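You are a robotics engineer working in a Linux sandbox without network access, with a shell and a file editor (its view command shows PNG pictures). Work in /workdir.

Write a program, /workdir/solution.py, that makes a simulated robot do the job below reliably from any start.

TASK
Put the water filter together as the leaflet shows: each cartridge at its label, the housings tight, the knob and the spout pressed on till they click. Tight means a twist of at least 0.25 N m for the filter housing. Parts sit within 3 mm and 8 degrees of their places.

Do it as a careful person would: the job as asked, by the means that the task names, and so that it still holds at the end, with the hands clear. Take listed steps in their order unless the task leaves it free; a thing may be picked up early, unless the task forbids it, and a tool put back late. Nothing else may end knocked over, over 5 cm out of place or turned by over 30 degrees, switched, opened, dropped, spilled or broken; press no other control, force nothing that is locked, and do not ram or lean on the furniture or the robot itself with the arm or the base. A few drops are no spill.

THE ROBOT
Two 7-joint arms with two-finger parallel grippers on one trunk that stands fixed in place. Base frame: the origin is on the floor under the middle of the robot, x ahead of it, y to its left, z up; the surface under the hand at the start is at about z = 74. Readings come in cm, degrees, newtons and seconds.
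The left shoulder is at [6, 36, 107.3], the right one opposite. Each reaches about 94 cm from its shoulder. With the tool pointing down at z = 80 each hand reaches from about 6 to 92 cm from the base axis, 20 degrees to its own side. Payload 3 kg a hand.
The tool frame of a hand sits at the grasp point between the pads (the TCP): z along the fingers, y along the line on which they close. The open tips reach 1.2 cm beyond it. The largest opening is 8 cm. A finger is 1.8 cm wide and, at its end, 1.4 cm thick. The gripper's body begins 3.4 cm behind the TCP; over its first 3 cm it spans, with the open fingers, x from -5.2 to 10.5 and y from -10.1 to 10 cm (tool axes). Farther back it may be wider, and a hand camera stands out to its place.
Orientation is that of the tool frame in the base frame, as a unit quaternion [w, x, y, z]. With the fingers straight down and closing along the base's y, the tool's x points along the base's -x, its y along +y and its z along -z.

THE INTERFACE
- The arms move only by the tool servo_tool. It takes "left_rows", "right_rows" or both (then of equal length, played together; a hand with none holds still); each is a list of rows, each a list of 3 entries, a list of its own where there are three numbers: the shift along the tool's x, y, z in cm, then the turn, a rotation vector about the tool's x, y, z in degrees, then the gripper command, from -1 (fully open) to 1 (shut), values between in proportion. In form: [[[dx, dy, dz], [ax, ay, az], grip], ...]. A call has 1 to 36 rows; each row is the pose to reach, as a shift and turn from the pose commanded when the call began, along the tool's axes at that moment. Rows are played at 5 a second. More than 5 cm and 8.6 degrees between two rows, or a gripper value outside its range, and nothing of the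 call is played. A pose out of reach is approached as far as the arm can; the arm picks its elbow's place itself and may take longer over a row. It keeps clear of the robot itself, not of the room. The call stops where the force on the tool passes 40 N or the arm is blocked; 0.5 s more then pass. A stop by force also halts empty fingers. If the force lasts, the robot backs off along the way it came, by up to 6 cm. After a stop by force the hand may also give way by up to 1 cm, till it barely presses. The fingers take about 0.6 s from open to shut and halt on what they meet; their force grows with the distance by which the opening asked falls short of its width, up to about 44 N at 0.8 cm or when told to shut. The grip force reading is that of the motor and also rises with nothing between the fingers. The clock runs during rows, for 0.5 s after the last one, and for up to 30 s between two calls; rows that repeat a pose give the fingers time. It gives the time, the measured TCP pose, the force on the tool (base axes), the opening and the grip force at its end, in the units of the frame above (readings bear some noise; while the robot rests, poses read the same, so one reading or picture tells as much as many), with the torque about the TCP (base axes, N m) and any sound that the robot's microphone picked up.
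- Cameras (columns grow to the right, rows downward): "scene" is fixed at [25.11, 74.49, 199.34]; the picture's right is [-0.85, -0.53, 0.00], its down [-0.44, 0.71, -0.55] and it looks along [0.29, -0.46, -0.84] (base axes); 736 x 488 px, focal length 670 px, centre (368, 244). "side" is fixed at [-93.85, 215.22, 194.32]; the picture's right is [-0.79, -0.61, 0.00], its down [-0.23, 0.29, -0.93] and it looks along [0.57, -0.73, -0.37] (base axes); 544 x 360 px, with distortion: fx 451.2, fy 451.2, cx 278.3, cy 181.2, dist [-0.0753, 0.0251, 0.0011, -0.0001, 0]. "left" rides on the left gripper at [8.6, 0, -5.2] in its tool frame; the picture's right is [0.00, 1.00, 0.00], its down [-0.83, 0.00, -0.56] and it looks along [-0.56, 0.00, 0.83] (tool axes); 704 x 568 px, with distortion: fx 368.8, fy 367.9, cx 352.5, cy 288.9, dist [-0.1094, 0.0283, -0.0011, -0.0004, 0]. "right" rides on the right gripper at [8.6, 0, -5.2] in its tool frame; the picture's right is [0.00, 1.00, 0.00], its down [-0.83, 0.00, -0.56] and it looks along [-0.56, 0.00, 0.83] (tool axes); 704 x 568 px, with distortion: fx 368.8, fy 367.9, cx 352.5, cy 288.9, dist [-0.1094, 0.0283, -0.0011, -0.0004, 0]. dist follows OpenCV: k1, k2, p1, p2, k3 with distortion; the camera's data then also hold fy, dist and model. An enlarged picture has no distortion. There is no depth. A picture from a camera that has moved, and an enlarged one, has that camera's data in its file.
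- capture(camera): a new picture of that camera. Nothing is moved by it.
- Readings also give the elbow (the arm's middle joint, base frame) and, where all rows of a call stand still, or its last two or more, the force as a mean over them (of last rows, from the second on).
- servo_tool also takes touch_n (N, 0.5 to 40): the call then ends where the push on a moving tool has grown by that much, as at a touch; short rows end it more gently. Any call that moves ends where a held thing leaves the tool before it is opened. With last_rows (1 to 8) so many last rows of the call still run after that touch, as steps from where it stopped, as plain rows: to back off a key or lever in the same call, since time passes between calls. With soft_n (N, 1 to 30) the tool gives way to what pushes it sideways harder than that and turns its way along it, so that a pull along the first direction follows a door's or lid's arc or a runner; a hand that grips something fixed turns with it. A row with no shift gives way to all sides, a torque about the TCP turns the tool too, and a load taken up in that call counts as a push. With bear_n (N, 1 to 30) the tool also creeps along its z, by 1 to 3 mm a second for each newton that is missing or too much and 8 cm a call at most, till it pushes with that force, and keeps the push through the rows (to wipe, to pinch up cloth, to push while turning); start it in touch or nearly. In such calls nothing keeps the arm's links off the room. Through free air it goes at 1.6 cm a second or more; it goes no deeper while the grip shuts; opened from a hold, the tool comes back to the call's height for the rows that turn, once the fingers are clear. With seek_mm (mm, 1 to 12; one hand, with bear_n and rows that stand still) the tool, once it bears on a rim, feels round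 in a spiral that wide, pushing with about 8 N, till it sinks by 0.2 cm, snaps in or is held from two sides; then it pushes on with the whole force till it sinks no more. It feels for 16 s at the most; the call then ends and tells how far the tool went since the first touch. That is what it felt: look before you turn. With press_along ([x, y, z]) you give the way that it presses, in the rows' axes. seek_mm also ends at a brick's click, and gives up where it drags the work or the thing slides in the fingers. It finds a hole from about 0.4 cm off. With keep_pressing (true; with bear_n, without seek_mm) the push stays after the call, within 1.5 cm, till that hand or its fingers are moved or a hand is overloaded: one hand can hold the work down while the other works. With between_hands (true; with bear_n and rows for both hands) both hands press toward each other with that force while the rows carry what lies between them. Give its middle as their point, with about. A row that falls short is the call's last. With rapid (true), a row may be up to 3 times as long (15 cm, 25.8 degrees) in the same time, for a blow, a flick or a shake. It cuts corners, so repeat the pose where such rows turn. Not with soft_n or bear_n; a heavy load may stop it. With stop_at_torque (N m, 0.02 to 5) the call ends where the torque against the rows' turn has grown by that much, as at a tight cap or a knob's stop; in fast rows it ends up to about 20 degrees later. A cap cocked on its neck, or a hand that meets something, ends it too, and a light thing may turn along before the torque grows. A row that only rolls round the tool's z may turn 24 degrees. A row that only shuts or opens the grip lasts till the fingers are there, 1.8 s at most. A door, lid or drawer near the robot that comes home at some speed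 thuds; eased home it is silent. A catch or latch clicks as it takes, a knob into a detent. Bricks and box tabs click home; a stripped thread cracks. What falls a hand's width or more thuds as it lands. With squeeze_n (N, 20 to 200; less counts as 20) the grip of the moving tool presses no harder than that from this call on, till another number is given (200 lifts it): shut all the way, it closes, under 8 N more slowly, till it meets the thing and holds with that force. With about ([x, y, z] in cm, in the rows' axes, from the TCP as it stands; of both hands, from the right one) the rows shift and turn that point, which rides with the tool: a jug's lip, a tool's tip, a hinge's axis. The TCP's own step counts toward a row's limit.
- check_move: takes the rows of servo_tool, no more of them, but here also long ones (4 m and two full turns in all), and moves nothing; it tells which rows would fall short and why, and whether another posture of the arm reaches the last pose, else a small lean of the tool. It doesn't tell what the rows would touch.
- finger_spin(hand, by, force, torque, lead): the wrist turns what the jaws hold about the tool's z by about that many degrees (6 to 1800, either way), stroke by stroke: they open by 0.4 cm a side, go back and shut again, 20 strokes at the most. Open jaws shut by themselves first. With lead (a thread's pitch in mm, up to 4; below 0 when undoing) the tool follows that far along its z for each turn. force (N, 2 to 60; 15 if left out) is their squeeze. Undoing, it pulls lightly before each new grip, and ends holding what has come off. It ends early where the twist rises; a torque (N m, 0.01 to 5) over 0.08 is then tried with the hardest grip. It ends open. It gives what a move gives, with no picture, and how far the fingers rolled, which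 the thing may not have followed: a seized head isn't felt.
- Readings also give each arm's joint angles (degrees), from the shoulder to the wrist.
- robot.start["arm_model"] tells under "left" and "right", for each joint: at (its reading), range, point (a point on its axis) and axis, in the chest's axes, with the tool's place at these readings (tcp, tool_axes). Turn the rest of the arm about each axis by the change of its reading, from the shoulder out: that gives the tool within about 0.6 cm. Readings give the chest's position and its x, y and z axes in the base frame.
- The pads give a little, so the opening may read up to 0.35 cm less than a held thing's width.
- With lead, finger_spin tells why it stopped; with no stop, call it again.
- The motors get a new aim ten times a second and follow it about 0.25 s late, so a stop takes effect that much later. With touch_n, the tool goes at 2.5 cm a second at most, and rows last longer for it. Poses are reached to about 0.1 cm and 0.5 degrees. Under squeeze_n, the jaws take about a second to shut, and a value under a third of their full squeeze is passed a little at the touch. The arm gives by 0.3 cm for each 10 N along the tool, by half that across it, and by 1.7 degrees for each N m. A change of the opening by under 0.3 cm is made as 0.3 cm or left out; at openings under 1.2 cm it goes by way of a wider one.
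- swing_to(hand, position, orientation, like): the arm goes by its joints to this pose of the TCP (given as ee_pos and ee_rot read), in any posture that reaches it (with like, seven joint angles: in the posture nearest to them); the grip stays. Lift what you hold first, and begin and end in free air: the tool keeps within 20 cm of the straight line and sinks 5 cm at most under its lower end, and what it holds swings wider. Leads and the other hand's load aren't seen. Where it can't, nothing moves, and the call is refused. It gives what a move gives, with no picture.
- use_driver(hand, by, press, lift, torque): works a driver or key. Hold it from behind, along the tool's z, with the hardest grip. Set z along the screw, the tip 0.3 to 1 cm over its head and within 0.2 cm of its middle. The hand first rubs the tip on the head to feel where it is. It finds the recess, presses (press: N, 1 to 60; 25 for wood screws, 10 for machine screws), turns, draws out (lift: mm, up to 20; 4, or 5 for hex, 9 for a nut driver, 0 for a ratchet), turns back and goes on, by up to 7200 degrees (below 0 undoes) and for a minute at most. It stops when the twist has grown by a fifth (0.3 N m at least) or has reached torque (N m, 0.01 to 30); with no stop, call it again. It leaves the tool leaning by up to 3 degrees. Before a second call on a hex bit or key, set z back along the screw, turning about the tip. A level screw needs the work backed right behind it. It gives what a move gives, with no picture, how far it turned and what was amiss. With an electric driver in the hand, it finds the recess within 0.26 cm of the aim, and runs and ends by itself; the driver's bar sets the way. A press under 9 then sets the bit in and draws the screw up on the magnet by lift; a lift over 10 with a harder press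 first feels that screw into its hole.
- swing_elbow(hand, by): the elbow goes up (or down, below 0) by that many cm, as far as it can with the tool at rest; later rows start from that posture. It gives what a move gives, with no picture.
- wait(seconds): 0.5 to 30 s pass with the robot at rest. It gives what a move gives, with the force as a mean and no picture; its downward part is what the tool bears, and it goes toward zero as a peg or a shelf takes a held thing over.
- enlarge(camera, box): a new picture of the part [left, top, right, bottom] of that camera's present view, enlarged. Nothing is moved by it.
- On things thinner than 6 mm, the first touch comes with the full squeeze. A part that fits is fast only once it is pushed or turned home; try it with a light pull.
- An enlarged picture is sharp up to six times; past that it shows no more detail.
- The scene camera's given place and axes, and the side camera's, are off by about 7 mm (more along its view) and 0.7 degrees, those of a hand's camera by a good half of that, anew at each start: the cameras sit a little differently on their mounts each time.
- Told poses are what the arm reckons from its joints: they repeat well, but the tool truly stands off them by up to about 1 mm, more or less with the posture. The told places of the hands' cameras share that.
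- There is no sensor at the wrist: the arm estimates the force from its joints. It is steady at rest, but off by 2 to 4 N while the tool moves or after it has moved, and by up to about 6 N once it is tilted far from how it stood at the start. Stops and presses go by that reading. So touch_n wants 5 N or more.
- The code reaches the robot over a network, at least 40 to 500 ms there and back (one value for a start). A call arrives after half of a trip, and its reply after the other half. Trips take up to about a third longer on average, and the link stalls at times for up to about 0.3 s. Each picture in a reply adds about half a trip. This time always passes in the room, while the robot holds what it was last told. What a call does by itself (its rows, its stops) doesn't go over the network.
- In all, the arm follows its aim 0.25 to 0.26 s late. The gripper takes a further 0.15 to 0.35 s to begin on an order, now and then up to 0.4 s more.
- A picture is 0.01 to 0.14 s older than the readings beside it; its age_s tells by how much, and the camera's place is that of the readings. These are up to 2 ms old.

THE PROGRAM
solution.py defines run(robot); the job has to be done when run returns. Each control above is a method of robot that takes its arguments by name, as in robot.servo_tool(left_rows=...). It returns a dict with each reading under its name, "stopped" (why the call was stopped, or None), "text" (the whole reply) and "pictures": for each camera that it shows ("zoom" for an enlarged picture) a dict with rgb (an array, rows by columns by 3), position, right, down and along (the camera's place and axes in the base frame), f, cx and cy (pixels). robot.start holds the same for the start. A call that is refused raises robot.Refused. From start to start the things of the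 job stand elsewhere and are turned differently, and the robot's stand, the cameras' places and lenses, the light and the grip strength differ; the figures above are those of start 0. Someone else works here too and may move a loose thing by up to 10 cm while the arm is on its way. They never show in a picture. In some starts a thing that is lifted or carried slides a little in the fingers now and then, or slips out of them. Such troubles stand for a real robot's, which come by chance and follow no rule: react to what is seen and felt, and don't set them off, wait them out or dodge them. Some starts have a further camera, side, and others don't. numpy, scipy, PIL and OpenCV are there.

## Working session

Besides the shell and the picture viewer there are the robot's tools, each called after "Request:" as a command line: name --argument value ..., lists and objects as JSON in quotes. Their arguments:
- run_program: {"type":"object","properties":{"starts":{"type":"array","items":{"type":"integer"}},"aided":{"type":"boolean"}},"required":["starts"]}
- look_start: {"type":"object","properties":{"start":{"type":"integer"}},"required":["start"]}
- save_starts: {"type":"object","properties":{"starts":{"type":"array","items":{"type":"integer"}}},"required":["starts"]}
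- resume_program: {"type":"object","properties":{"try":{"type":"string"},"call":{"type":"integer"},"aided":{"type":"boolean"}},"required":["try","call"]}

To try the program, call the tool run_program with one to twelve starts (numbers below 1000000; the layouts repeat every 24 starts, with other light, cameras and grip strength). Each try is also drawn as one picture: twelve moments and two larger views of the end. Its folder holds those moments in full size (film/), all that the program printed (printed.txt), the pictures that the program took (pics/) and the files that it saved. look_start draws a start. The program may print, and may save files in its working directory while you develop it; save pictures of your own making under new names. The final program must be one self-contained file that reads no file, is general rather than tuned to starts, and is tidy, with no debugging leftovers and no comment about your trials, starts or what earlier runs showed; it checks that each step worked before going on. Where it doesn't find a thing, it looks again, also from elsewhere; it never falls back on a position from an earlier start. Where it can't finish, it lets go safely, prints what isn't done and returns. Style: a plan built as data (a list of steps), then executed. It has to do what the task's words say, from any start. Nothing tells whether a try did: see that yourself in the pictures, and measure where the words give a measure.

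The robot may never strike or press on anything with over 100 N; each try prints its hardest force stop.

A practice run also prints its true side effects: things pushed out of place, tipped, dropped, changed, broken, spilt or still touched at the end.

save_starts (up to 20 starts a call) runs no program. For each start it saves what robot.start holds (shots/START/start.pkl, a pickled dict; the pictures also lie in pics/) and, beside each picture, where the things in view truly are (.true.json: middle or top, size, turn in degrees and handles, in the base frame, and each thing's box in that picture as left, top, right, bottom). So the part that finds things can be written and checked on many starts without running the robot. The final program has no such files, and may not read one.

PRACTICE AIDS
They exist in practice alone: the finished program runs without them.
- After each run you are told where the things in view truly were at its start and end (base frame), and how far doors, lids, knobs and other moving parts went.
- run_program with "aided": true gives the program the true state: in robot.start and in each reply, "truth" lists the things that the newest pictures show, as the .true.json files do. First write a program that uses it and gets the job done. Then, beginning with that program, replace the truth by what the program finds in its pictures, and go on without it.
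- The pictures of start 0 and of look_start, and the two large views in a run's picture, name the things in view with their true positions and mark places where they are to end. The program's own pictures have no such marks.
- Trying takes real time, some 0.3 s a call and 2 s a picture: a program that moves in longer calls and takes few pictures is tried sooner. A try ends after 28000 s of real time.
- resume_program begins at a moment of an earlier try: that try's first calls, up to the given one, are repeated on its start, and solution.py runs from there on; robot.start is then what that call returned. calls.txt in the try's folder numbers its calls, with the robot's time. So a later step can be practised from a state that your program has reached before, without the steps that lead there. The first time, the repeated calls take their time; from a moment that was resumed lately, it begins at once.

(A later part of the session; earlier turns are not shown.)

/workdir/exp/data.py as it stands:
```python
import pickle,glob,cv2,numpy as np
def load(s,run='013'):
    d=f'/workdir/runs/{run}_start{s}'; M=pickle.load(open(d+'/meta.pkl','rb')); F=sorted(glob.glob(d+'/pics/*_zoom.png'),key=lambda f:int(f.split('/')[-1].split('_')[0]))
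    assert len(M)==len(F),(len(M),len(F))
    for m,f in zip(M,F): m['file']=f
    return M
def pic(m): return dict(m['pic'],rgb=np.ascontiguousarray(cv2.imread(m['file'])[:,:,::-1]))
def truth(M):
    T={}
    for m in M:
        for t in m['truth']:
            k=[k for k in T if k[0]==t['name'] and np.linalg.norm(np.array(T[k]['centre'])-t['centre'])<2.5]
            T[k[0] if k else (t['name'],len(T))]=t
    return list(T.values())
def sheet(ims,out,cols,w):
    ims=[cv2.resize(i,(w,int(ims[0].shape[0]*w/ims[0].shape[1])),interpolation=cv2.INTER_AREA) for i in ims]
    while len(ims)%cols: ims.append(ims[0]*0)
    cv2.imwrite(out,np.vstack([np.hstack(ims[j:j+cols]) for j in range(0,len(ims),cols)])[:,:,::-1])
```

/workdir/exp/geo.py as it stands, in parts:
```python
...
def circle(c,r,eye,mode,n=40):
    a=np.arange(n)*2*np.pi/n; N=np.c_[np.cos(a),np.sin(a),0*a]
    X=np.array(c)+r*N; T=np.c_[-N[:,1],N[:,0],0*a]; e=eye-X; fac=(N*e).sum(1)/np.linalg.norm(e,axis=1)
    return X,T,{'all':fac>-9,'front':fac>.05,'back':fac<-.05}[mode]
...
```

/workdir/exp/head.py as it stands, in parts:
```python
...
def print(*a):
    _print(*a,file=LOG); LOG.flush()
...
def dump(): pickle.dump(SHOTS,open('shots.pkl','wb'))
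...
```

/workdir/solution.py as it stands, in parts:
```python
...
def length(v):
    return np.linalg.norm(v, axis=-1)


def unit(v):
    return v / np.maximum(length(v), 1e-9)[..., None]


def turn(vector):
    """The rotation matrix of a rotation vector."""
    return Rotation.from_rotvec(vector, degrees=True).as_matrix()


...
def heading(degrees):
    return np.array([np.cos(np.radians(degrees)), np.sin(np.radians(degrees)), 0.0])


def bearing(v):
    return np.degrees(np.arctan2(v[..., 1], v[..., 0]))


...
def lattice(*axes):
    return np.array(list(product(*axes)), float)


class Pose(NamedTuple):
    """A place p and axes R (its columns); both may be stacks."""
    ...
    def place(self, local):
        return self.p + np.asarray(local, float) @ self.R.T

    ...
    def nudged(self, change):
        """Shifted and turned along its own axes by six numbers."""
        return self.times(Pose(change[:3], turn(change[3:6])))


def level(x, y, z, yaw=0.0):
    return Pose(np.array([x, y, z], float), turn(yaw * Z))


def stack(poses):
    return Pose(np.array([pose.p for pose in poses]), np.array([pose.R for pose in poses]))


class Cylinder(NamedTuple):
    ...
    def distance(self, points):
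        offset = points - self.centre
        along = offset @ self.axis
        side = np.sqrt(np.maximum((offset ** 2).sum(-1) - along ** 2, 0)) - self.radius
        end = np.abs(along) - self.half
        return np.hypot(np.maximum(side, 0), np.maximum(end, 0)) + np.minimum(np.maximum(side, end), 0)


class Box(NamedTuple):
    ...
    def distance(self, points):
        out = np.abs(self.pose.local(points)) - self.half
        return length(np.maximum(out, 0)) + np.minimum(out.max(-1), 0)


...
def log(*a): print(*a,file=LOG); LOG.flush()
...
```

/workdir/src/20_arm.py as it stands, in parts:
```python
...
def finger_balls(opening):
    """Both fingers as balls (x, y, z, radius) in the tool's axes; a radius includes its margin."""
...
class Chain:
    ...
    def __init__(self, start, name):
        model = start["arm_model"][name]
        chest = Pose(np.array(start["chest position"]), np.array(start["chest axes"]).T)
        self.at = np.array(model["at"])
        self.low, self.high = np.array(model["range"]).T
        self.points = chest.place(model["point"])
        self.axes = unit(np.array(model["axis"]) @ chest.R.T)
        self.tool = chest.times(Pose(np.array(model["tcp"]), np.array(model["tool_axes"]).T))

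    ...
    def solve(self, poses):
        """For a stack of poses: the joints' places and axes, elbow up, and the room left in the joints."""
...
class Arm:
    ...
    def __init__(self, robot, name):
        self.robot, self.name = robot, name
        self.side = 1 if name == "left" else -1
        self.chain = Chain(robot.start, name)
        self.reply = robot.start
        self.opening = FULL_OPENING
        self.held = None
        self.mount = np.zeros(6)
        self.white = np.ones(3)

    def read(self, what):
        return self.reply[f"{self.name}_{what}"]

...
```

View /workdir/v/a.png

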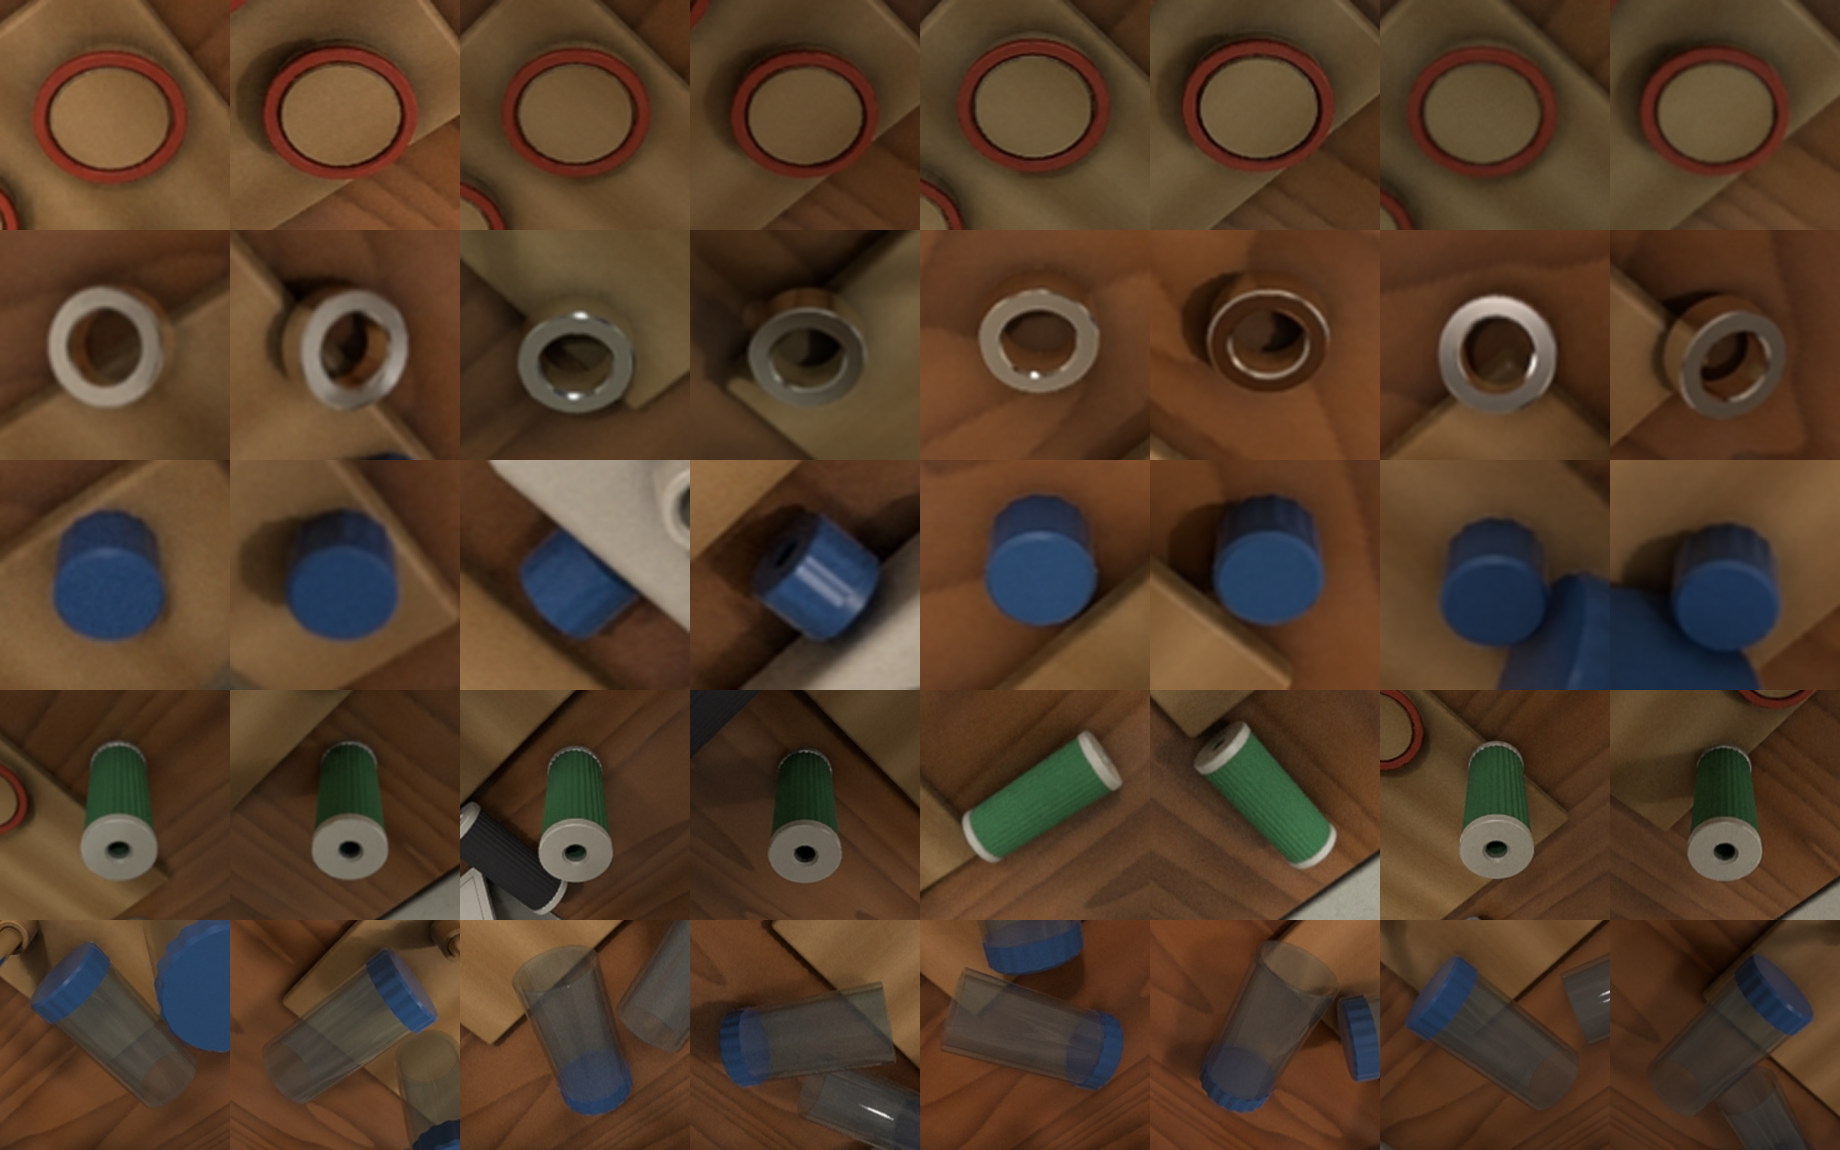

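```bash
cd /workdir && cat > src/30_vision.py <<'E'

# -------------------------------------------------------------------------------------- vision

def ramp(value, zero, one):
    return np.clip((value - zero) / (one - zero), 0, 1)


class View:
    """One undistorted picture of a hand's camera.

    Its tones are log red over green, log blue over green and log green, against the base's white.
    """

    def __init__(self, picture, arm):
        left, _, right = np.linalg.svd(np.array([picture["right"], picture["down"], picture["along"]]).T)
        self.told, self.arm = Pose(np.array(picture["position"]), left @ right), arm
        self.focal, self.middle = picture["f"], np.array([picture["cx"], picture["cy"]]) - 0.5
        self.logs = np.log(cv2.GaussianBlur(picture["rgb"].astype(np.float32), (0, 0), 0.7) + 5)
        self.size = np.array(self.logs.shape[1::-1])
        self.update()
        self.open = np.ones(self.logs.shape[:2], np.uint8)
        fingers = finger_balls(arm.width)[:, :3] * (1.25, 1, 1)
        for side, (low, high) in product((-1, 1), ((-1.2, 2), (-4, -1))):
            piece = fingers[(side * fingers[:, 1] > 0) & (low < fingers[:, 2]) & (fingers[:, 2] < high)]
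            self.cover(arm.pose.place(piece), 0.2)
        self.cover(arm.pose.place(lattice((-2, 2.2), (-10, 10), (-3.4,))), 0.1)

    def update(self):
        self.pose = self.told.nudged(self.arm.mount)

    def project(self, points):
        local = self.pose.local(points)
        return local[..., :2] * (self.focal / np.maximum(local[..., 2:], 0.5)) + self.middle

    def cover(self, points, margin):
        """Sets aside the pixels in and round the outline of these points."""
        if len(points):
            hull = cv2.convexHull(np.clip(self.project(points), -2e4, 2e4).astype(np.int32))
            scale = self.focal / length(points - self.pose.p).mean()
            cv2.fillConvexPoly(self.open, hull, 0)
            cv2.polylines(self.open, [hull], True, 0, max(1, int(2 * margin * scale)))

    def shows(self, pixels):
        index = np.clip(pixels + 0.5, 0, self.size - 1).astype(int)
        return (np.abs(pixels - self.size / 2) < self.size / 2 - 4).all(-1) & (self.open[index[..., 1], index[..., 0]] > 0)

    def tones_at(self, pixels):
        flat = pixels.reshape(-1, 2).astype(np.float32)
        grid = np.resize(flat, (len(flat) // 512 + 1, 512, 2))
        logs = cv2.remap(self.logs, grid, None, cv2.INTER_LINEAR).reshape(-1, 3)[:len(flat)] - self.arm.white
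        logs[:, ::2] -= logs[:, 1:2]
        return logs[:, [0, 2, 1]].reshape(*pixels.shape[:-1], 3)

    def tones(self, points):
        """The tones at these points, and which of them are in sight."""
        pixels = self.project(points)
        return self.tones_at(pixels), self.shows(pixels)

    def edges(self, points, tangents, reach):
        """The nearest strong edge across each outline point.

        Gives its offset in cm, the direction of that offset, and its strength (0 for none).
        """
        sight = points - self.pose.p
        across = unit(np.cross(sight, tangents))
        pixels = self.project(points)
        scale = self.project(points + 0.01 * across) - pixels
        run = unit(self.project(points + 0.01 * tangents) - pixels)
        normal = np.stack([-run[:, 1], run[:, 0]], 1)
        scale = (scale * normal).sum(1) / 0.01
        span = max(reach * np.abs(scale).mean(), 1.5)
        blur = max(span / 5, 0.7, self.focal / 900)
        steps = np.arange(-24, 25) * (span + 2 * blur) / 24
        line = pixels[:, None] + normal[:, None] * steps[:, None]
        tones = sum(self.tones_at(line + k * blur * run[:, None]) for k in (-1.5, 0, 1.5)) / 3 * (1, 1, 0.45)
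        pitch = steps[1] - steps[0]
        slope = length(gaussian_filter1d(tones, blur / pitch, axis=1, order=1, mode="nearest")) * blur / pitch * 2.5
        peaks = (slope[:, 1:-1] > slope[:, :-2]) & (slope[:, 1:-1] >= slope[:, 2:]) & (np.abs(steps[1:-1]) <= span)
        best = (np.sqrt(slope[:, 1:-1]) * peaks * np.exp(-0.5 * (steps[1:-1] / span) ** 2)).argmax(1) + 1
        before, top, after = (slope[np.arange(len(best)), best + k] for k in (-1, 0, 1))
        offset = steps[best] + pitch * np.clip(0.5 * (before - after) / np.minimum(before - 2 * top + after, -1e-9), -1, 1)
        return offset / scale, across, top * peaks.any(1)


def unhidden(points, eye, solids):
    """Which points have a free line of sight to the eye."""
    ray = points[:, None] + unit(eye - points)[:, None] * np.geomspace(0.3, 16, 16)[:, None]
    free = np.ones(len(points), bool)
    for solid in solids:
        if len(points) and solid.distance(ray[0, 8]) < 22:
            free &= solid.distance(ray).min(1) > 0
    return free


def fit_outline(pose, outline, views, spread, reaches, solids=(), calibrate=False):
    """Moves a pose till the outline lies on the pictures' edges.

    outline(eye) gives points and tangents in the pose's axes; spread tells how far the pose may
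    be off along and about them. With calibrate, the camera's mount is corrected as well. Gives
    the pose and the share of the outline in sight that lies on edges.
    """
    spread = np.concatenate([spread, [0.5] * 6 if calibrate else []])
    change, share = np.zeros(len(spread)), 0.0
    if calibrate:
        change[6:] = views[0].arm.mount
    for reach in reaches:
        now, rows, offsets, weights, noises = pose.nudged(change), [], [], [], []
        for view in views:
            points, tangents = outline(now.local(view.pose.p))
            points, tangents = now.place(points), tangents @ now.R.T
            keep = view.shows(view.project(points)) & unhidden(points, view.pose.p, solids)
            if keep.sum() < 4:
                continue
            points = points[keep]
            offset, across, strength = view.edges(points, tangents[keep], reach)
            row = [across @ pose.R, np.radians(np.cross(points - now.p, across)) @ pose.R]
            if calibrate:
                row += [-across @ view.pose.R, -np.radians(np.cross(points - view.pose.p, across)) @ view.pose.R]
            rows.append(np.hstack(row))
            offsets.append(offset)
            weights.append(ramp(strength, 0.03, 0.15))
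            noises.append(np.hypot(max(reach / 4, 0.03), 0.4 * length(points - view.pose.p) / view.focal))
        if not rows:
            return now, 0.0
        rows, offsets, weights, noises = (np.concatenate(each) for each in (rows, offsets, weights, noises))
        step = np.zeros(len(spread))
        for _ in range(6):
            misfit = (offsets - rows @ step) / noises
            trust = weights / (1 + misfit ** 2) ** 1.5 / noises ** 2 / 3
            step = np.linalg.solve(rows.T @ (rows * trust[:, None]) + np.diag(spread ** -2.0),
                                   rows.T @ (trust * offsets) - change / spread ** 2)
        change += step
        share = (weights * (np.abs(misfit) < 2)).sum() / (len(weights) + 8)
        if calibrate:
            views[0].arm.mount = change[6:].copy()
            for view in views:
                view.update()
    return pose.nudged(change), share


def join(pieces):
    return tuple(np.concatenate(each) for each in zip(*pieces))


def segment(start, end, count):
    start, end = np.array(start, float), np.array(end, float)
    return start + np.outer((np.arange(count) + 0.5) / count, end - start), np.tile(unit(end - start), (count, 1))


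def spokes(count):
    angles = np.arange(count) * 2 * np.pi / count
    return np.stack([np.cos(angles), np.sin(angles), 0 * angles], 1)


def rim(eye, centre, radius, half=0, count=32):
    """A level circle: all of it, its half that faces the eye (1) or the other half (-1)."""
    out = spokes(count)
    points = centre + radius * out
    keep = half * (out * unit(eye - points)).sum(1) >= 0
    return points[keep], np.cross(Z, out)[keep]


def flanks(eye, centre, radius, low, high, count):
    """The two straight edges of an upright cylinder's outline."""
    toward = (eye - centre) * (1, 1, 0)
    if length(toward) < radius + 1.5:
        return np.zeros((0, 3)), np.zeros((0, 3))
    apart = np.degrees(np.arccos(radius / length(toward)))
    feet = [centre + radius * heading(bearing(toward) + side * apart) for side in (-1, 1)]
    return join([segment(foot + low * Z, foot + high * Z, count) for foot in feet])


def mosaic(views, height, measure, step=0.5):
    """A measure of the tones on a level plane, as its mean over the views, with the plane's points."""
    points = np.stack(np.meshgrid(np.arange(25, 125, step), np.arange(-90, 80, step), height, indexing="ij"), -1)[:, :, 0]
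    total, count = np.zeros((2, *points.shape[:2]))
    for view in views:
        tones, seen = view.tones(points)
        total += measure(tones) * seen
        count += seen
    return total / np.maximum(count, 1), count > 0, points


def match_flat(views, height, measure, zones, extent, yaws, allowed=lambda points: True):
    """The level pose at which a flat pattern matches best, and its score.

    zones(u, v) lists areas of the pattern, each with the weight of the measure's mean over it.
    """
    image, seen, points = mosaic(views, height, measure)
    image[~seen] = 0.4
    steps = np.arange(-extent, extent + 0.1, 0.5)
    grid = np.stack(np.meshgrid(steps, steps, 0, indexing="ij"), -1)[:, :, 0]
    best = (None, -np.inf)
    for yaw in yaws:
        local = grid @ turn(yaw * Z)
        kernel = sum(weight * zone / zone.sum() for zone, weight in zones(local[..., 0], local[..., 1]))
        score = np.where(allowed(points), cv2.filter2D(image.astype(np.float32), -1, kernel.astype(np.float32)), -9)
        if score.max() > best[1]:
            best = (level(*points.reshape(-1, 3)[score.argmax()], yaw), float(score.max()))
    return best

E
cat > src/40_base.py <<'E'

# ------------------------------------------------------------------------------------ the base
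# Its axes: u along it from the first neck to the spout's end, v away from the labels, z from its top.

TABLE = 74.0
BASE_HEIGHT = 3.5
NECKS = (-12.0, -3.5, 5.0)
STEM = np.array([12.5, 3.6, 0.0])
SOCKET = np.array([12.5, -2.8, 0.0])
LABEL_V, LABEL_HALF = -4.7, (3.5, 0.89)


def pale(tones):
    """Little colour, whatever the light's cast: what is not wood."""
    return ramp(tones[..., 1] - tones[..., 0], -0.75, -0.45)


def base_zones(u, v):
    top = (abs(u) < 15.7) & (abs(v) < 6.2)
    labels = np.any([(abs(u - neck) < LABEL_HALF[0]) & (abs(v - LABEL_V) < LABEL_HALF[1]) for neck in NECKS], 0)
    around = (abs(u) < 19) & (abs(v) < 9.5) & ~((abs(u) < 17) & (abs(v) < 7.5))
    return (top & ~labels & (v < -2.6), 0.6), (top & (v > -2.6), 0.4), (labels, -0.5), (around, -0.5)


def base_outline(eye):
    pieces = []
    for neck in NECKS:
        corners = np.array([(-1, -1, 0), (1, -1, 0), (1, 1, 0), (-1, 1, 0)]) * (*LABEL_HALF, 0) + (neck, LABEL_V, 0)
        pieces += [segment(corners[k - 1], corners[k], 14 if k % 2 else 6) for k in range(4)]
    return join(pieces)


def spot_base(views, height):
    """The base's pose to about a centimetre, or None."""
    def whiteness(tones):
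        blue = tones[..., 1] + tones[..., 2]
        return ramp(blue - np.percentile(blue, 99), -0.9, -0.35)

    pose, score = match_flat(views, height, whiteness, base_zones, 22, np.arange(-135, -44, 3))
    return pose if score > 0.4 else None


def balance(arm, views, base):
    """Takes the base's top as this camera's white."""
    points = base.place(lattice(np.linspace(-14, 9, 24), (-3.2, 4.5), (0,)))
    arm.white = np.zeros(3, np.float32)
    tones = np.vstack([tones[seen] for tones, seen in (view.tones(points) for view in views)])
    red, blue, green = np.median(tones[tones[:, 2] > np.median(tones[:, 2])], 0)
    arm.white = np.float32([red + green, green, blue + green])

E
sed -i 's/self.white = np.ones(3)/self.white = np.zeros(3, np.float32)/' src/20_arm.py
cat > build.sh <<'E'
#!/bin/bash
# usage: build.sh [dev tail files]
cd /workdir; cat src/*.py > lib.py; cat lib.py "$@" > solution.py
E
chmod +x build.sh; cat src/*.py > lib.py
cat >> exp/data.py <<'E'
import sys; sys.path.insert(0,'/workdir')
from lib import *
np.set_printoptions(precision=2,suppress=True,linewidth=170)
class FakeArm:
    def __init__(s,name): s.name=name; s.mount=np.zeros(6); s.white=np.zeros(3,'f4')
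def view(m,arm):
    arm.pose=Pose(*m['pose']); arm.width=m['width']; v=View(pic(m),arm); v.meta=m; return v
def draw(v,items,mask=True):
    im=pic(v.meta)['rgb'].copy()
    if mask: im[v.open==0]//=2
    for pose,outline in items:
        for q in v.project(pose.place(outline(pose.local(v.pose.p))[0])):
            if abs(q).max()<3000: cv2.circle(im,(int(q[0]*16),int(q[1]*16)),14,(255,0,255),-1,cv2.LINE_AA,4)
    return im
E
cd exp && cat > t_base.py <<'E'
from data import *
import time
CAL={}; ims=[]
for s in range(24,36):
    M=load(s); T=[t for t in truth(M) if t['name']=='filter base'][0]
    for h in ('left','right'):
        a=FakeArm(h); t=time.time()
        V=[view(m,a) for m in M if m['hand']==h and m['tag'] in('first','base')]
        b0=spot_base(V[:1],77.5); balance(a,V,b0)
        b,q=fit_outline(b0,base_outline,V,(1,1,.5,1e-3,1e-3,3),(1.2,1,.7,.5,.3,.2,.12,.1),calibrate=True)
        print(s,h,len(V),b0.p-T['centre'],'fit',(b.p-[*T['centre'][:2],77.5]),'%.2f'%bearing(b.R[:,0]),T['yaw'],'q %.2f'%q,a.mount,a.white-a.white[1],'%.1fs'%(time.time()-t))
        CAL[s,h]=(a.mount,a.white,tuple(b))
        if s in(24,29): ims+=[draw(v,[(b,base_outline)]) for v in (V[0],V[4])]
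pickle.dump(CAL,open('cal.pkl','wb')); sheet(ims,'../v/a.png',4,450)
E
export OMP_NUM_THREADS=1 OPENBLAS_NUM_THREADS=1; python3 t_base.py
```

```text
24 left 7 [-0.1 -0.1  0.4] fit [-0.12 -0.14 -0.1 ] -83.79 -84.0 q 0.97 [-0.02  0.04 -0.3  -0.09 -0.11  0.06] [ 0.1   0.   -0.15] 0.6s
24 right 6 [-0.1 -0.1  0.4] fit [ 0.02 -0.01 -0.39] -83.46 -84.0 q 0.77 [-0.12  0.12 -0.45  0.47 -0.04 -0.09] [ 0.11  0.   -0.15] 0.4s
25 left 6 [ 0.3 -0.5  0.4] fit [-0.05 -0.1   0.05] -86.66 -86.0 q 0.95 [0.01 0.02 0.51 0.36 0.17 0.23] [ 0.07  0.   -0.1 ] 0.4s
25 right 6 [-0.2  0.   0.4] fit [-0.08  0.07 -0.27] -85.31 -86.0 q 0.81 [-0.   -0.28  0.05 -0.16  0.03 -0.46] [ 0.07  0.   -0.1 ] 0.3s
26 left 6 [-0.4  0.   0.4] fit [ 0.02 -0.1   0.24] -81.31 -81.0 q 0.84 [-0.26  0.27  0.1  -0.11  0.    0.14] [ 0.02  0.   -0.09] 0.4s
26 right 7 [0.6 0.  0.4] fit [-0.01 -0.1   0.02] -81.26 -81.0 q 0.95 [-0.18 -0.21 -1.07  0.14 -0.08  0.06] [-0.    0.   -0.09] 0.4s
27 left 7 [0.3 0.  0.4] fit [ 0.11  0.04 -0.04] -90.13 -90.0 q 0.99 [ 0.58 -0.17  0.14  0.26 -0.16 -0.46] [ 0.06  0.   -0.13] 0.5s
27 right 7 [-0.2  0.5  0.4] fit [ 0.04 -0.01 -0.  ] -89.77 -90.0 q 0.97 [-0.23  0.22 -0.3  -0.1  -0.03 -0.21] [ 0.07  0.   -0.12] 0.5s
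28 left 7 [-0.1  0.2  0.4] fit [-0.01  0.   -0.05] -85.56 -85.0 q 0.95 [-0.03  0.02 -0.38  0.22  0.    0.07] [ 0.03  0.   -0.08] 0.4s
28 right 7 [-0.6  0.2  0.4] fit [-0.01 -0.03  0.02] -85.76 -85.0 q 0.97 [-0.12  0.36 -0.33 -0.08 -0.11 -0.04] [ 0.09  0.   -0.13] 0.4s
29 left 6 [-0.2  0.1  0.4] fit [ 0.03  0.09 -0.39] -87.95 -88.0 q 0.92 [ 0.27 -0.2   0.03 -0.29  0.02  0.23] [ 0.04  0.   -0.09] 0.4s
29 right 7 [0.3 0.6 0.4] fit [ 0.04  0.06 -0.13] -88.25 -88.0 q 0.93 [-0.18 -0.08 -0.74  0.11 -0.19  0.03] [ 0.08  0.   -0.11] 0.4s
30 left 7 [-0.5  0.   0.4] fit [ 0.07 -0.13  0.16] -93.60 -94.0 q 0.73 [-0.42  0.37 -0.92 -0.12  0.17  0.13] [ 0.02  0.   -0.08] 0.4s
30 right 7 [-0.5  0.   0.4] fit [-0.03  0.02 -0.04] -92.84 -94.0 q 0.86 [-0.43  0.15  0.23 -0.22  0.33 -0.36] [ 0.07  0.   -0.13] 0.4s
31 left 7 [-0.1  0.1  0.4] fit [ 0.12 -0.07  0.03] -85.03 -85.0 q 0.99 [ 0.3   0.25  0.43 -0.11 -0.4   0.15] [-0.03  0.   -0.05] 0.4s
31 right 7 [-0.1  0.1  0.4] fit [-0.03 -0.01 -0.09] -84.94 -85.0 q 0.93 [ 0.22  0.21 -0.01  0.27 -0.17 -0.02] [ 0.17  0.   -0.16] 0.4s
32 left 7 [-0.1 -0.2  0.4] fit [-0.03 -0.02  0.05] -95.37 -96.0 q 0.76 [ 0.41  0.04 -0.2   0.13 -0.1  -0.02] [-0.03  0.   -0.05] 0.4s
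32 right 7 [-0.1 -0.2  0.4] fit [-0.09  0.13 -0.04] -95.28 -96.0 q 0.92 [ 0.21  0.13 -0.4  -0.05  0.41 -0.18] [ 0.06  0.   -0.12] 0.5s
33 left 6 [0.3 0.5 0.4] fit [ 0.01  0.02 -0.12] -88.37 -89.0 q 0.90 [-0.13 -0.12  0.15  0.17 -0.3   0.01] [ 0.06  0.   -0.11] 0.4s
33 right 6 [0.3 0.5 0.4] fit [ 0.04  0.11 -0.16] -88.37 -89.0 q 0.93 [ 0.15 -0.21 -0.46  0.39 -0.34 -0.18] [ 0.11  0.   -0.14] 0.4s
34 left 7 [ 0.1 -0.3  0.4] fit [-0.11 -0.11 -0.14] -90.09 -90.0 q 0.69 [ 0.08 -0.12  0.19 -0.08  0.26  0.19] [-0.01  0.   -0.02] 0.4s
34 right 7 [0.1 0.2 0.4] fit [0.14 0.07 0.03] -89.57 -90.0 q 0.78 [-0.06 -0.04 -0.29  0.13  0.1   0.06] [ 0.01  0.   -0.02] 0.3s
35 left 7 [-0.2  0.3  0.4] fit [0.1  0.02 0.09] -84.47 -85.0 q 0.96 [ 0.03  0.22 -0.06 -0.07 -0.02  0.19] [ 0.05  0.   -0.1 ] 0.3s
35 right 7 [0.3 0.3 0.4] fit [-0.05 -0.04  0.03] -84.47 -85.0 q 0.93 [-0.04 -0.34  0.51 -0.08 -0.35 -0.45] [ 0.04  0.   -0.1 ] 0.3s
```

```bash
cd /workdir && python3 - <<'E'
s=open('src/30_vision.py').read()
s=s.replace('''        """The nearest strong edge across each outline point.

        Gives its offset in cm, the direction of that offset, and its strength (0 for none).
''','''        """The nearest strong edge across each outline point, averaged along its tangent's length.

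        Gives its offset in cm, the direction of that offset, and its strength (0 for none).
''')
s=s.replace('''        run = unit(self.project(points + 0.01 * tangents) - pixels)
        normal = np.stack([-run[:, 1], run[:, 0]], 1)
''','''        run = self.project(points + tangents) - pixels
        normal = unit(np.stack([-run[:, 1], run[:, 0]], 1))
''')
s=s.replace("tones = sum(self.tones_at(line + k * blur * run[:, None]) for k in (-1.5, 0, 1.5)) / 3 * (1, 1, 0.45)",
"tones = self.tones_at(line + np.linspace(-1, 1, 5)[:, None, None, None] * run[:, None]).mean(0) * (1, 1, 0.45)")
s=s.replace("(np.sqrt(slope[:, 1:-1]) * peaks","(slope[:, 1:-1] * peaks")
s=s.replace("[0.5] * 6 if calibrate","MOUNT_SPREAD if calibrate")
s=s.replace('''def ramp(value''','''MOUNT_SPREAD = (0.3, 0.3, 0.6, 0.3, 0.3, 0.3)


def ramp(value''')
s=s.replace("np.tile(unit(end - start), (count, 1))","np.tile((end - start) / count, (count, 1))")
s=s.replace("np.cross(Z, out)[keep]","0.08 * radius * np.cross(Z, out)[keep]")
open('src/30_vision.py','w').write(s)
E
./build.sh; cd exp; export OMP_NUM_THREADS=1 OPENBLAS_NUM_THREADS=1; python3 t_base.py | sed 's/\[[^]]*\] fit//' | cut -c1-105
```

```text
24 left 7  [-0.12 -0.14 -0.09] -83.75 -84.0 q 0.97 [-0.03  0.04 -0.3  -0.09 -0.1   0.03] [ 0.1   0.   -0.
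24 right 6  [ 0.02 -0.02 -0.4 ] -83.46 -84.0 q 0.78 [-0.12  0.1  -0.44  0.45 -0.04 -0.09] [ 0.11  0.   -0
25 left 6  [-0.05 -0.1   0.02] -86.57 -86.0 q 0.94 [0.01 0.   0.54 0.34 0.17 0.15] [ 0.07  0.   -0.1 ] 0.
25 right 6  [-0.08  0.05 -0.21] -85.59 -86.0 q 0.82 [-0.   -0.23 -0.01 -0.11  0.03 -0.2 ] [ 0.07  0.   -0
26 left 6  [ 0.03 -0.05 -0.15] -81.01 -81.0 q 0.76 [-0.21  0.09  0.49 -0.03 -0.03 -0.15] [ 0.02  0.   -0.
26 right 7  [-0.   -0.09  0.04] -81.20 -81.0 q 0.94 [-0.18 -0.19 -1.09  0.14 -0.07  0.02] [-0.    0.   -0
27 left 7  [ 0.1   0.04 -0.04] -90.28 -90.0 q 0.99 [ 0.58 -0.17  0.14  0.26 -0.17 -0.32] [ 0.06  0.   -0.
27 right 7  [ 0.04 -0.02 -0.  ] -89.88 -90.0 q 0.97 [-0.22  0.23 -0.3  -0.09 -0.05 -0.11] [ 0.07  0.   -0
28 left 7  [-0.01 -0.   -0.05] -85.52 -85.0 q 0.95 [-0.03  0.01 -0.37  0.21  0.01  0.03] [ 0.03  0.   -0.
28 right 7  [-0.01 -0.03  0.02] -85.77 -85.0 q 0.97 [-0.12  0.36 -0.33 -0.08 -0.11 -0.03] [ 0.09  0.   -0
29 left 6  [ 0.08  0.07 -0.17] -87.83 -88.0 q 0.88 [ 0.23 -0.   -0.15 -0.16  0.07  0.07] [ 0.04  0.   -0.
29 right 7  [ 0.04  0.06 -0.12] -88.22 -88.0 q 0.93 [-0.18 -0.08 -0.75  0.11 -0.18  0.  ] [ 0.08  0.   -0
30 left 7  [ 0.03 -0.07  0.01] -93.56 -94.0 q 0.74 [-0.35  0.28 -0.8  -0.1   0.14  0.09] [ 0.02  0.   -0.
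30 right 7  [-0.04  0.   -0.05] -93.11 -94.0 q 0.86 [-0.35  0.12  0.28 -0.22  0.17 -0.08] [ 0.07  0.   -0
31 left 7  [ 0.12 -0.06  0.03] -84.93 -85.0 q 0.99 [ 0.29  0.25  0.43 -0.11 -0.37  0.07] [-0.03  0.   -0.
31 right 7  [-0.03 -0.01 -0.08] -84.88 -85.0 q 0.93 [ 0.21  0.2  -0.01  0.24 -0.15 -0.06] [ 0.17  0.   -0
32 left 7  [-0.04 -0.03  0.05] -95.26 -96.0 q 0.82 [ 0.35 -0.02 -0.18  0.02 -0.04 -0.04] [-0.03  0.   -0.
32 right 7  [-0.1   0.12 -0.04] -95.37 -96.0 q 0.92 [ 0.22  0.13 -0.4  -0.05  0.38 -0.1 ] [ 0.06  0.   -0
33 left 6  [ 0.01  0.02 -0.12] -88.34 -89.0 q 0.91 [-0.14 -0.12  0.16  0.16 -0.29 -0.01] [ 0.06  0.   -0.
33 right 6  [ 0.04  0.11 -0.14] -88.43 -89.0 q 0.94 [ 0.14 -0.2  -0.47  0.38 -0.32 -0.11] [ 0.11  0.   -0
34 left 7  [-0.1  -0.1  -0.18] -90.02 -90.0 q 0.70 [ 0.09 -0.1   0.22 -0.01  0.26  0.12] [-0.01  0.   -0.
34 right 7  [0.14 0.07 0.04] -89.53 -90.0 q 0.79 [-0.06 -0.03 -0.29  0.14  0.1   0.04] [ 0.01  0.   -0.02
35 left 7  [0.11 0.03 0.09] -84.37 -85.0 q 0.95 [ 0.02  0.22 -0.05 -0.07 -0.    0.08] [ 0.05  0.   -0.1 ]
35 right 7  [-0.05 -0.05  0.03] -84.66 -85.0 q 0.93 [-0.03 -0.33  0.51 -0.07 -0.36 -0.26] [ 0.04  0.   -0
```

```bash
cd /workdir/exp; export OMP_NUM_THREADS=1 OPENBLAS_NUM_THREADS=1; cat > t2.py <<'E'
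from data import *
CAL=pickle.load(open('cal.pkl','rb')); ims=[]
for s,h in ((34,'left'),(24,'right'),(27,'left')):
    M=load(s); a=FakeArm(h); a.mount,a.white,b=CAL[s,h]; b=Pose(*b)
    V=[view(m,a) for m in M if m['hand']==h and m['tag'] in('first','base')]
    for v in V:
        P,T=base_outline(0); P=b.place(P); T=T@b.R.T; o,ac,st=v.edges(P,T,.15); sg=np.sign((ac*np.cross(T,Z)).sum(1)); o=o*sg
        o=o.reshape(3,40); print(s,h,'d%.0f'%length(b.p-v.pose.p),v.meta['pic']['age_s'],[np.median(o[:,i:j],1) for i,j in((0,6),(6,20),(20,26),(26,40))])
    for v in V[3:5]:
        im=draw(v,[(b,base_outline)]); c=v.project(b.place((-3.5,-4.7,0))); ims.append(cv2.getRectSubPix(im,(300,200),tuple(c)))
sheet(ims,'../v/a.png',3,600)
E
python3 t2.py | sed 's/array//g'
```

```text
34 left d47 0.027 [([-0.14, -0.15, -0.16]), ([-0.04, -0.01, -0.01]), ([-0.09, -0.02,  0.  ]), ([-0.14, -0.09, -0.09])]
34 left d37 0.047 [([-0.08, -0.12, -0.28]), ([-0.12, -0.1 , -0.1 ]), ([-0.09, -0.04,  0.02]), ([-0.03, -0.  ,  0.  ])]
34 left d30 0.049 [([ 0.01, -0.07, -0.14]), ([-0.05, -0.07, -0.1 ]), ([-0.1 , -0.04,  0.02]), ([-0.07, -0.04, -0.02])]
34 left d28 0.044 [([ 0.  , -0.04, -0.1 ]), ([-0.13, -0.12, -0.1 ]), ([-0.15, -0.08, -0.  ]), ([-0.01, -0.01, -0.01])]
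34 left d22 0.02 [([ 0.01, -0.05, -0.12]), ([-0.03, -0.03, -0.04]), ([-0.08, -0.01,  0.04]), ([-0.06, -0.04, -0.04])]
34 left d23 0.05 [([ 0.05, -0.01, -0.09]), ([-0.  , -0.  , -0.01]), ([-0.13, -0.06,  0.02]), ([-0.09, -0.09, -0.09])]
34 left d32 0.037 [([-0.01, -0.1 , -0.22]), ([-0.  , -0.01, -0.01]), ([-0.09, -0.01,  0.07]), ([-0.12, -0.12, -0.1 ])]
24 right d48 0.033 [([-0.03, -0.04, -0.08]), ([-0.08, -0.03, -0.03]), ([-0.16, -0.12, -0.07]), ([-0.11, -0.03, -0.03])]
24 right d38 0.041 [([-0.01, -0.07, -0.14]), ([-0.04, -0.02, -0.01]), ([-0.13, -0.07,  0.  ]), ([-0.1 , -0.09, -0.08])]
24 right d29 0.039 [([ 0.03,  0.01, -0.07]), ([-0.14, -0.11, -0.1 ]), ([-0.26, -0.11, -0.  ]), ([ 0.01,  0.01, -0.  ])]
24 right d30 0.025 [([ 0.02, -0.07, -0.26]), ([-0.09, -0.1 , -0.11]), ([-0.1 , -0.02,  0.06]), ([-0.03, -0.01,  0.  ])]
24 right d22 0.033 [([ 0.05, -0.02, -0.13]), ([-0.01, -0.01, -0.  ]), ([-0.1 , -0.01,  0.1 ]), ([-0.07, -0.07, -0.07])]
24 right d31 0.028 [([-0.  , -0.02, -0.11]), ([-0.11, -0.08, -0.07]), ([-0.15, -0.06,  0.03]), ([-0.03, -0.03, -0.03])]
27 left d45 0.034 [([-0.01, -0.03, -0.06]), ([-0.02, -0.04, -0.01]), ([-0.08, -0.04, -0.03]), ([-0.02, -0.04, -0.03])]
27 left d37 0.044 [([ 0.  , -0.01, -0.04]), ([-0.03, -0.01, -0.03]), ([-0.08, -0.04, -0.03]), ([-0.04, -0.02, -0.03])]
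27 left d30 0.043 [([-0.02, -0.04, -0.06]), ([-0.03, -0.02, -0.03]), ([-0.03, -0.01, -0.01]), ([-0.02, -0.01, -0.02])]
27 left d28 0.051 [([ 0.01, -0.  , -0.05]), ([-0.05, -0.03, -0.02]), ([-0.09, -0.01,  0.04]), ([-0.01, -0.  , -0.01])]
27 left d22 0.041 [([ 0.02, -0.01, -0.05]), ([-0.01,  0.  ,  0.  ]), ([-0.04,  0.  ,  0.01]), ([-0.02, -0.01, -0.03])]
27 left d23 0.041 [([ 0.03,  0.  , -0.04]), ([-0.01, -0.01, -0.02]), ([-0.06, -0.02,  0.01]), ([-0.02, -0.  , -0.01])]
27 left d32 0.05 [([-0.01, -0.04, -0.06]), ([-0.01, -0.01, -0.03]), ([-0.04, -0.01, -0.01]), ([-0.04, -0.02, -0.02])]
```

View /workdir/v/a.png

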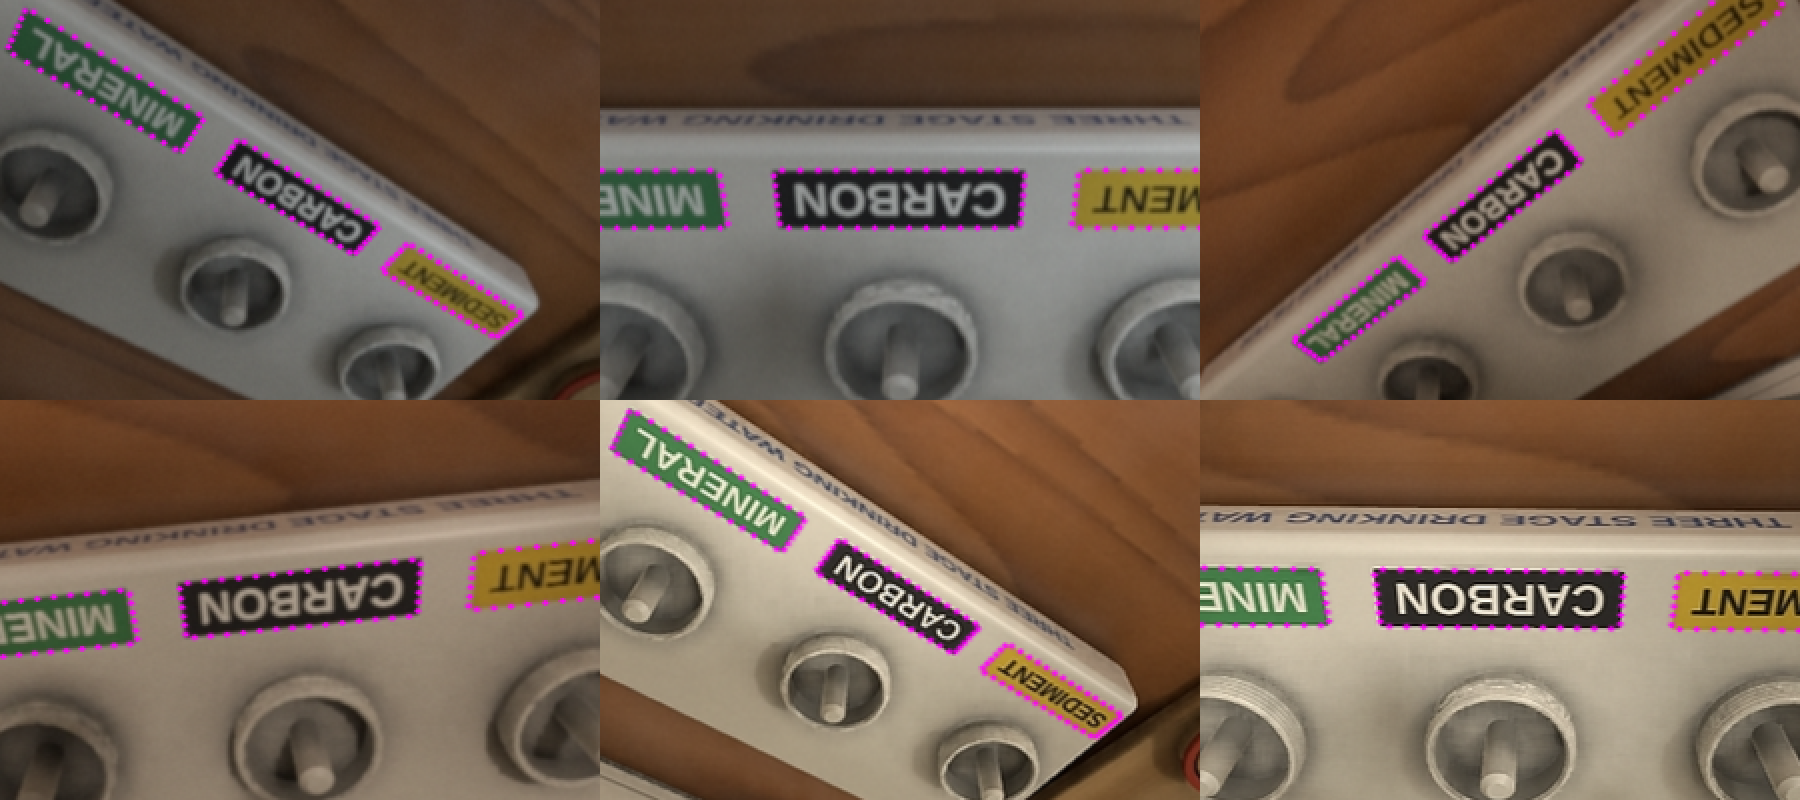

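```bash
cd /workdir && python3 - <<'E'
s=open('src/30_vision.py').read()
s=s.replace('''        self.logs = np.log(cv2.GaussianBlur(picture["rgb"].astype(np.float32), (0, 0), 0.7) + 5)
        self.size = np.array(self.logs.shape[1::-1])''','''        self.rgb = cv2.GaussianBlur(picture["rgb"].astype(np.float32), (0, 0), 0.6) + 5
        self.size = np.array(self.rgb.shape[1::-1])''')
s=s.replace("np.ones(self.logs.shape[:2], np.uint8)","np.ones(self.rgb.shape[:2], np.uint8)")
a=s.index("    def tones_at"); b=s.index("    def edges")
s=s[:a]+'''    def colours(self, pixels):
        flat = pixels.reshape(-1, 2).astype(np.float32)
        grid = np.resize(flat, (len(flat) // 512 + 1, 512, 2))
        colours = cv2.remap(self.rgb, grid, None, cv2.INTER_LINEAR, borderMode=cv2.BORDER_REPLICATE)
        return colours.reshape(-1, 3)[:len(flat)].reshape(*pixels.shape[:-1], 3)

    def tones(self, points):
        """The tones at these points, and which of them are in sight."""
        pixels = self.project(points)
        return (np.log(self.colours(pixels)) - self.arm.white) @ TO_TONES, self.shows(pixels)

'''+s[b:]
s=s.replace("tones = self.tones_at(line + np.linspace(-1, 1, 5)[:, None, None, None] * run[:, None]).mean(0) * (1, 1, 0.45)",
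"colours = self.colours(line + np.linspace(-1, 1, 5)[:, None, None, None] * run[:, None]).mean(0) ** GAM\n        tones = colours / colours.mean(1, keepdims=True) @ TO_TONES * (1, 1, 0.45) / GAM")
s=s.replace("MOUNT_SPREAD = (","GAM = 1\nTO_TONES = np.float32([[1, 0, 0], [-1, -1, 1], [0, 1, 0]])\nMOUNT_SPREAD = (")
open('src/30_vision.py','w').write(s)
E
./build.sh; cd exp; export OMP_NUM_THREADS=1 OPENBLAS_NUM_THREADS=1; python3 t_base.py | sed 's/\[[^]]*\] fit//' | cut -c1-62; python3 t2.py | sed 's/array//g' | awk 'NR%3==0'
```

```text
24 left 7  [-0.12 -0.13 -0.07] -83.74 -84.0 q 0.99 [-0.03  0.0
24 right 6  [ 0.05 -0.03  0.08] -83.73 -84.0 q 0.98 [-0.1   0.
25 left 6  [-0.03 -0.08  0.18] -86.22 -86.0 q 0.99 [ 0.01  0.0
25 right 6  [-0.08  0.03  0.16] -86.00 -86.0 q 0.98 [ 0.03 -0.
26 left 6  [ 0.02 -0.11 -0.01] -81.11 -81.0 q 0.99 [-0.29  0.1
26 right 7  [-0.01 -0.1   0.04] -81.02 -81.0 q 0.99 [-0.17 -0.
27 left 7  [ 0.1   0.04 -0.03] -90.19 -90.0 q 0.99 [ 0.58 -0.1
27 right 7  [ 0.03 -0.02  0.02] -89.90 -90.0 q 0.99 [-0.2   0.
28 left 7  [-0.01  0.01 -0.06] -85.48 -85.0 q 0.99 [-0.01 -0. 
28 right 7  [-0.01 -0.04  0.04] -85.67 -85.0 q 0.99 [-0.1   0.
29 left 6  [0.04 0.08 0.01] -87.88 -88.0 q 0.99 [ 0.25  0.03 -
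29 right 7  [ 0.04  0.04 -0.06] -88.01 -88.0 q 0.99 [-0.16 -0.
30 left 7  [ 0.   -0.11  0.14] -93.60 -94.0 q 0.99 [-0.38  0.3
30 right 7  [-0.04 -0.03  0.03] -93.62 -94.0 q 0.99 [-0.33  0.
31 left 7  [ 0.11 -0.07  0.02] -85.05 -85.0 q 0.99 [ 0.31  0.2
31 right 7  [-0.02 -0.01  0.01] -84.93 -85.0 q 0.99 [ 0.25  0.
32 left 7  [-0.07 -0.01  0.02] -95.18 -96.0 q 0.99 [ 0.4  -0.0
32 right 7  [-0.08  0.1   0.03] -95.47 -96.0 q 0.99 [ 0.24  0.
33 left 6  [-0.06 -0.01 -0.15] -88.69 -89.0 q 0.99 [-0.12 -0.2
33 right 6  [0.02 0.1  0.01] -88.60 -89.0 q 0.99 [ 0.22 -0.17 
34 left 7  [-0.06 -0.06 -0.04] -89.51 -90.0 q 0.99 [ 0.04  0.0
34 right 7  [0.09 0.04 0.07] -89.64 -90.0 q 0.98 [-0.01 -0.07 
35 left 7  [0.1  0.02 0.11] -84.46 -85.0 q 0.99 [ 0.04  0.21  
35 right 7  [-0.07 -0.06  0.04] -84.78 -85.0 q 0.99 [ 0.02 -0.
34 left d30 0.049 [([ 0.04, -0.01, -0.04]), ([-0.02, -0.04, -0.05]), ([-0.07, -0.04, -0.01]), ([-0.02, -0.01,  0.01])]
34 left d23 0.05 [([ 0.04,  0.01, -0.02]), ([-0.01, -0.02, -0.01]), ([-0.07, -0.04, -0.01]), ([-0.01, -0.02, -0.02])]
24 right d37 0.041 [([-0.01, -0.04, -0.06]), ([-0.02, -0.03, -0.01]), ([-0.05, -0.03, -0.  ]), ([-0.02, -0.02, -0.01])]
24 right d22 0.033 [([ 0.02, -0.02, -0.06]), ([-0., -0.,  0.]), ([-0.04,  0.  ,  0.05]), ([-0.01, -0.02, -0.02])]
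27 left d37 0.044 [([0.01, 0.  , 0.  ]), ([0.01, 0.  , 0.01]), ([-0.02, -0.01, -0.01]), ([-0.01,  0.  , -0.  ])]
27 left d22 0.041 [([-0.  , -0.01, -0.01]), ([0.01, 0.01, 0.02]), ([ 0.  , -0.  , -0.01]), ([ 0.  , -0.  , -0.01])]
```

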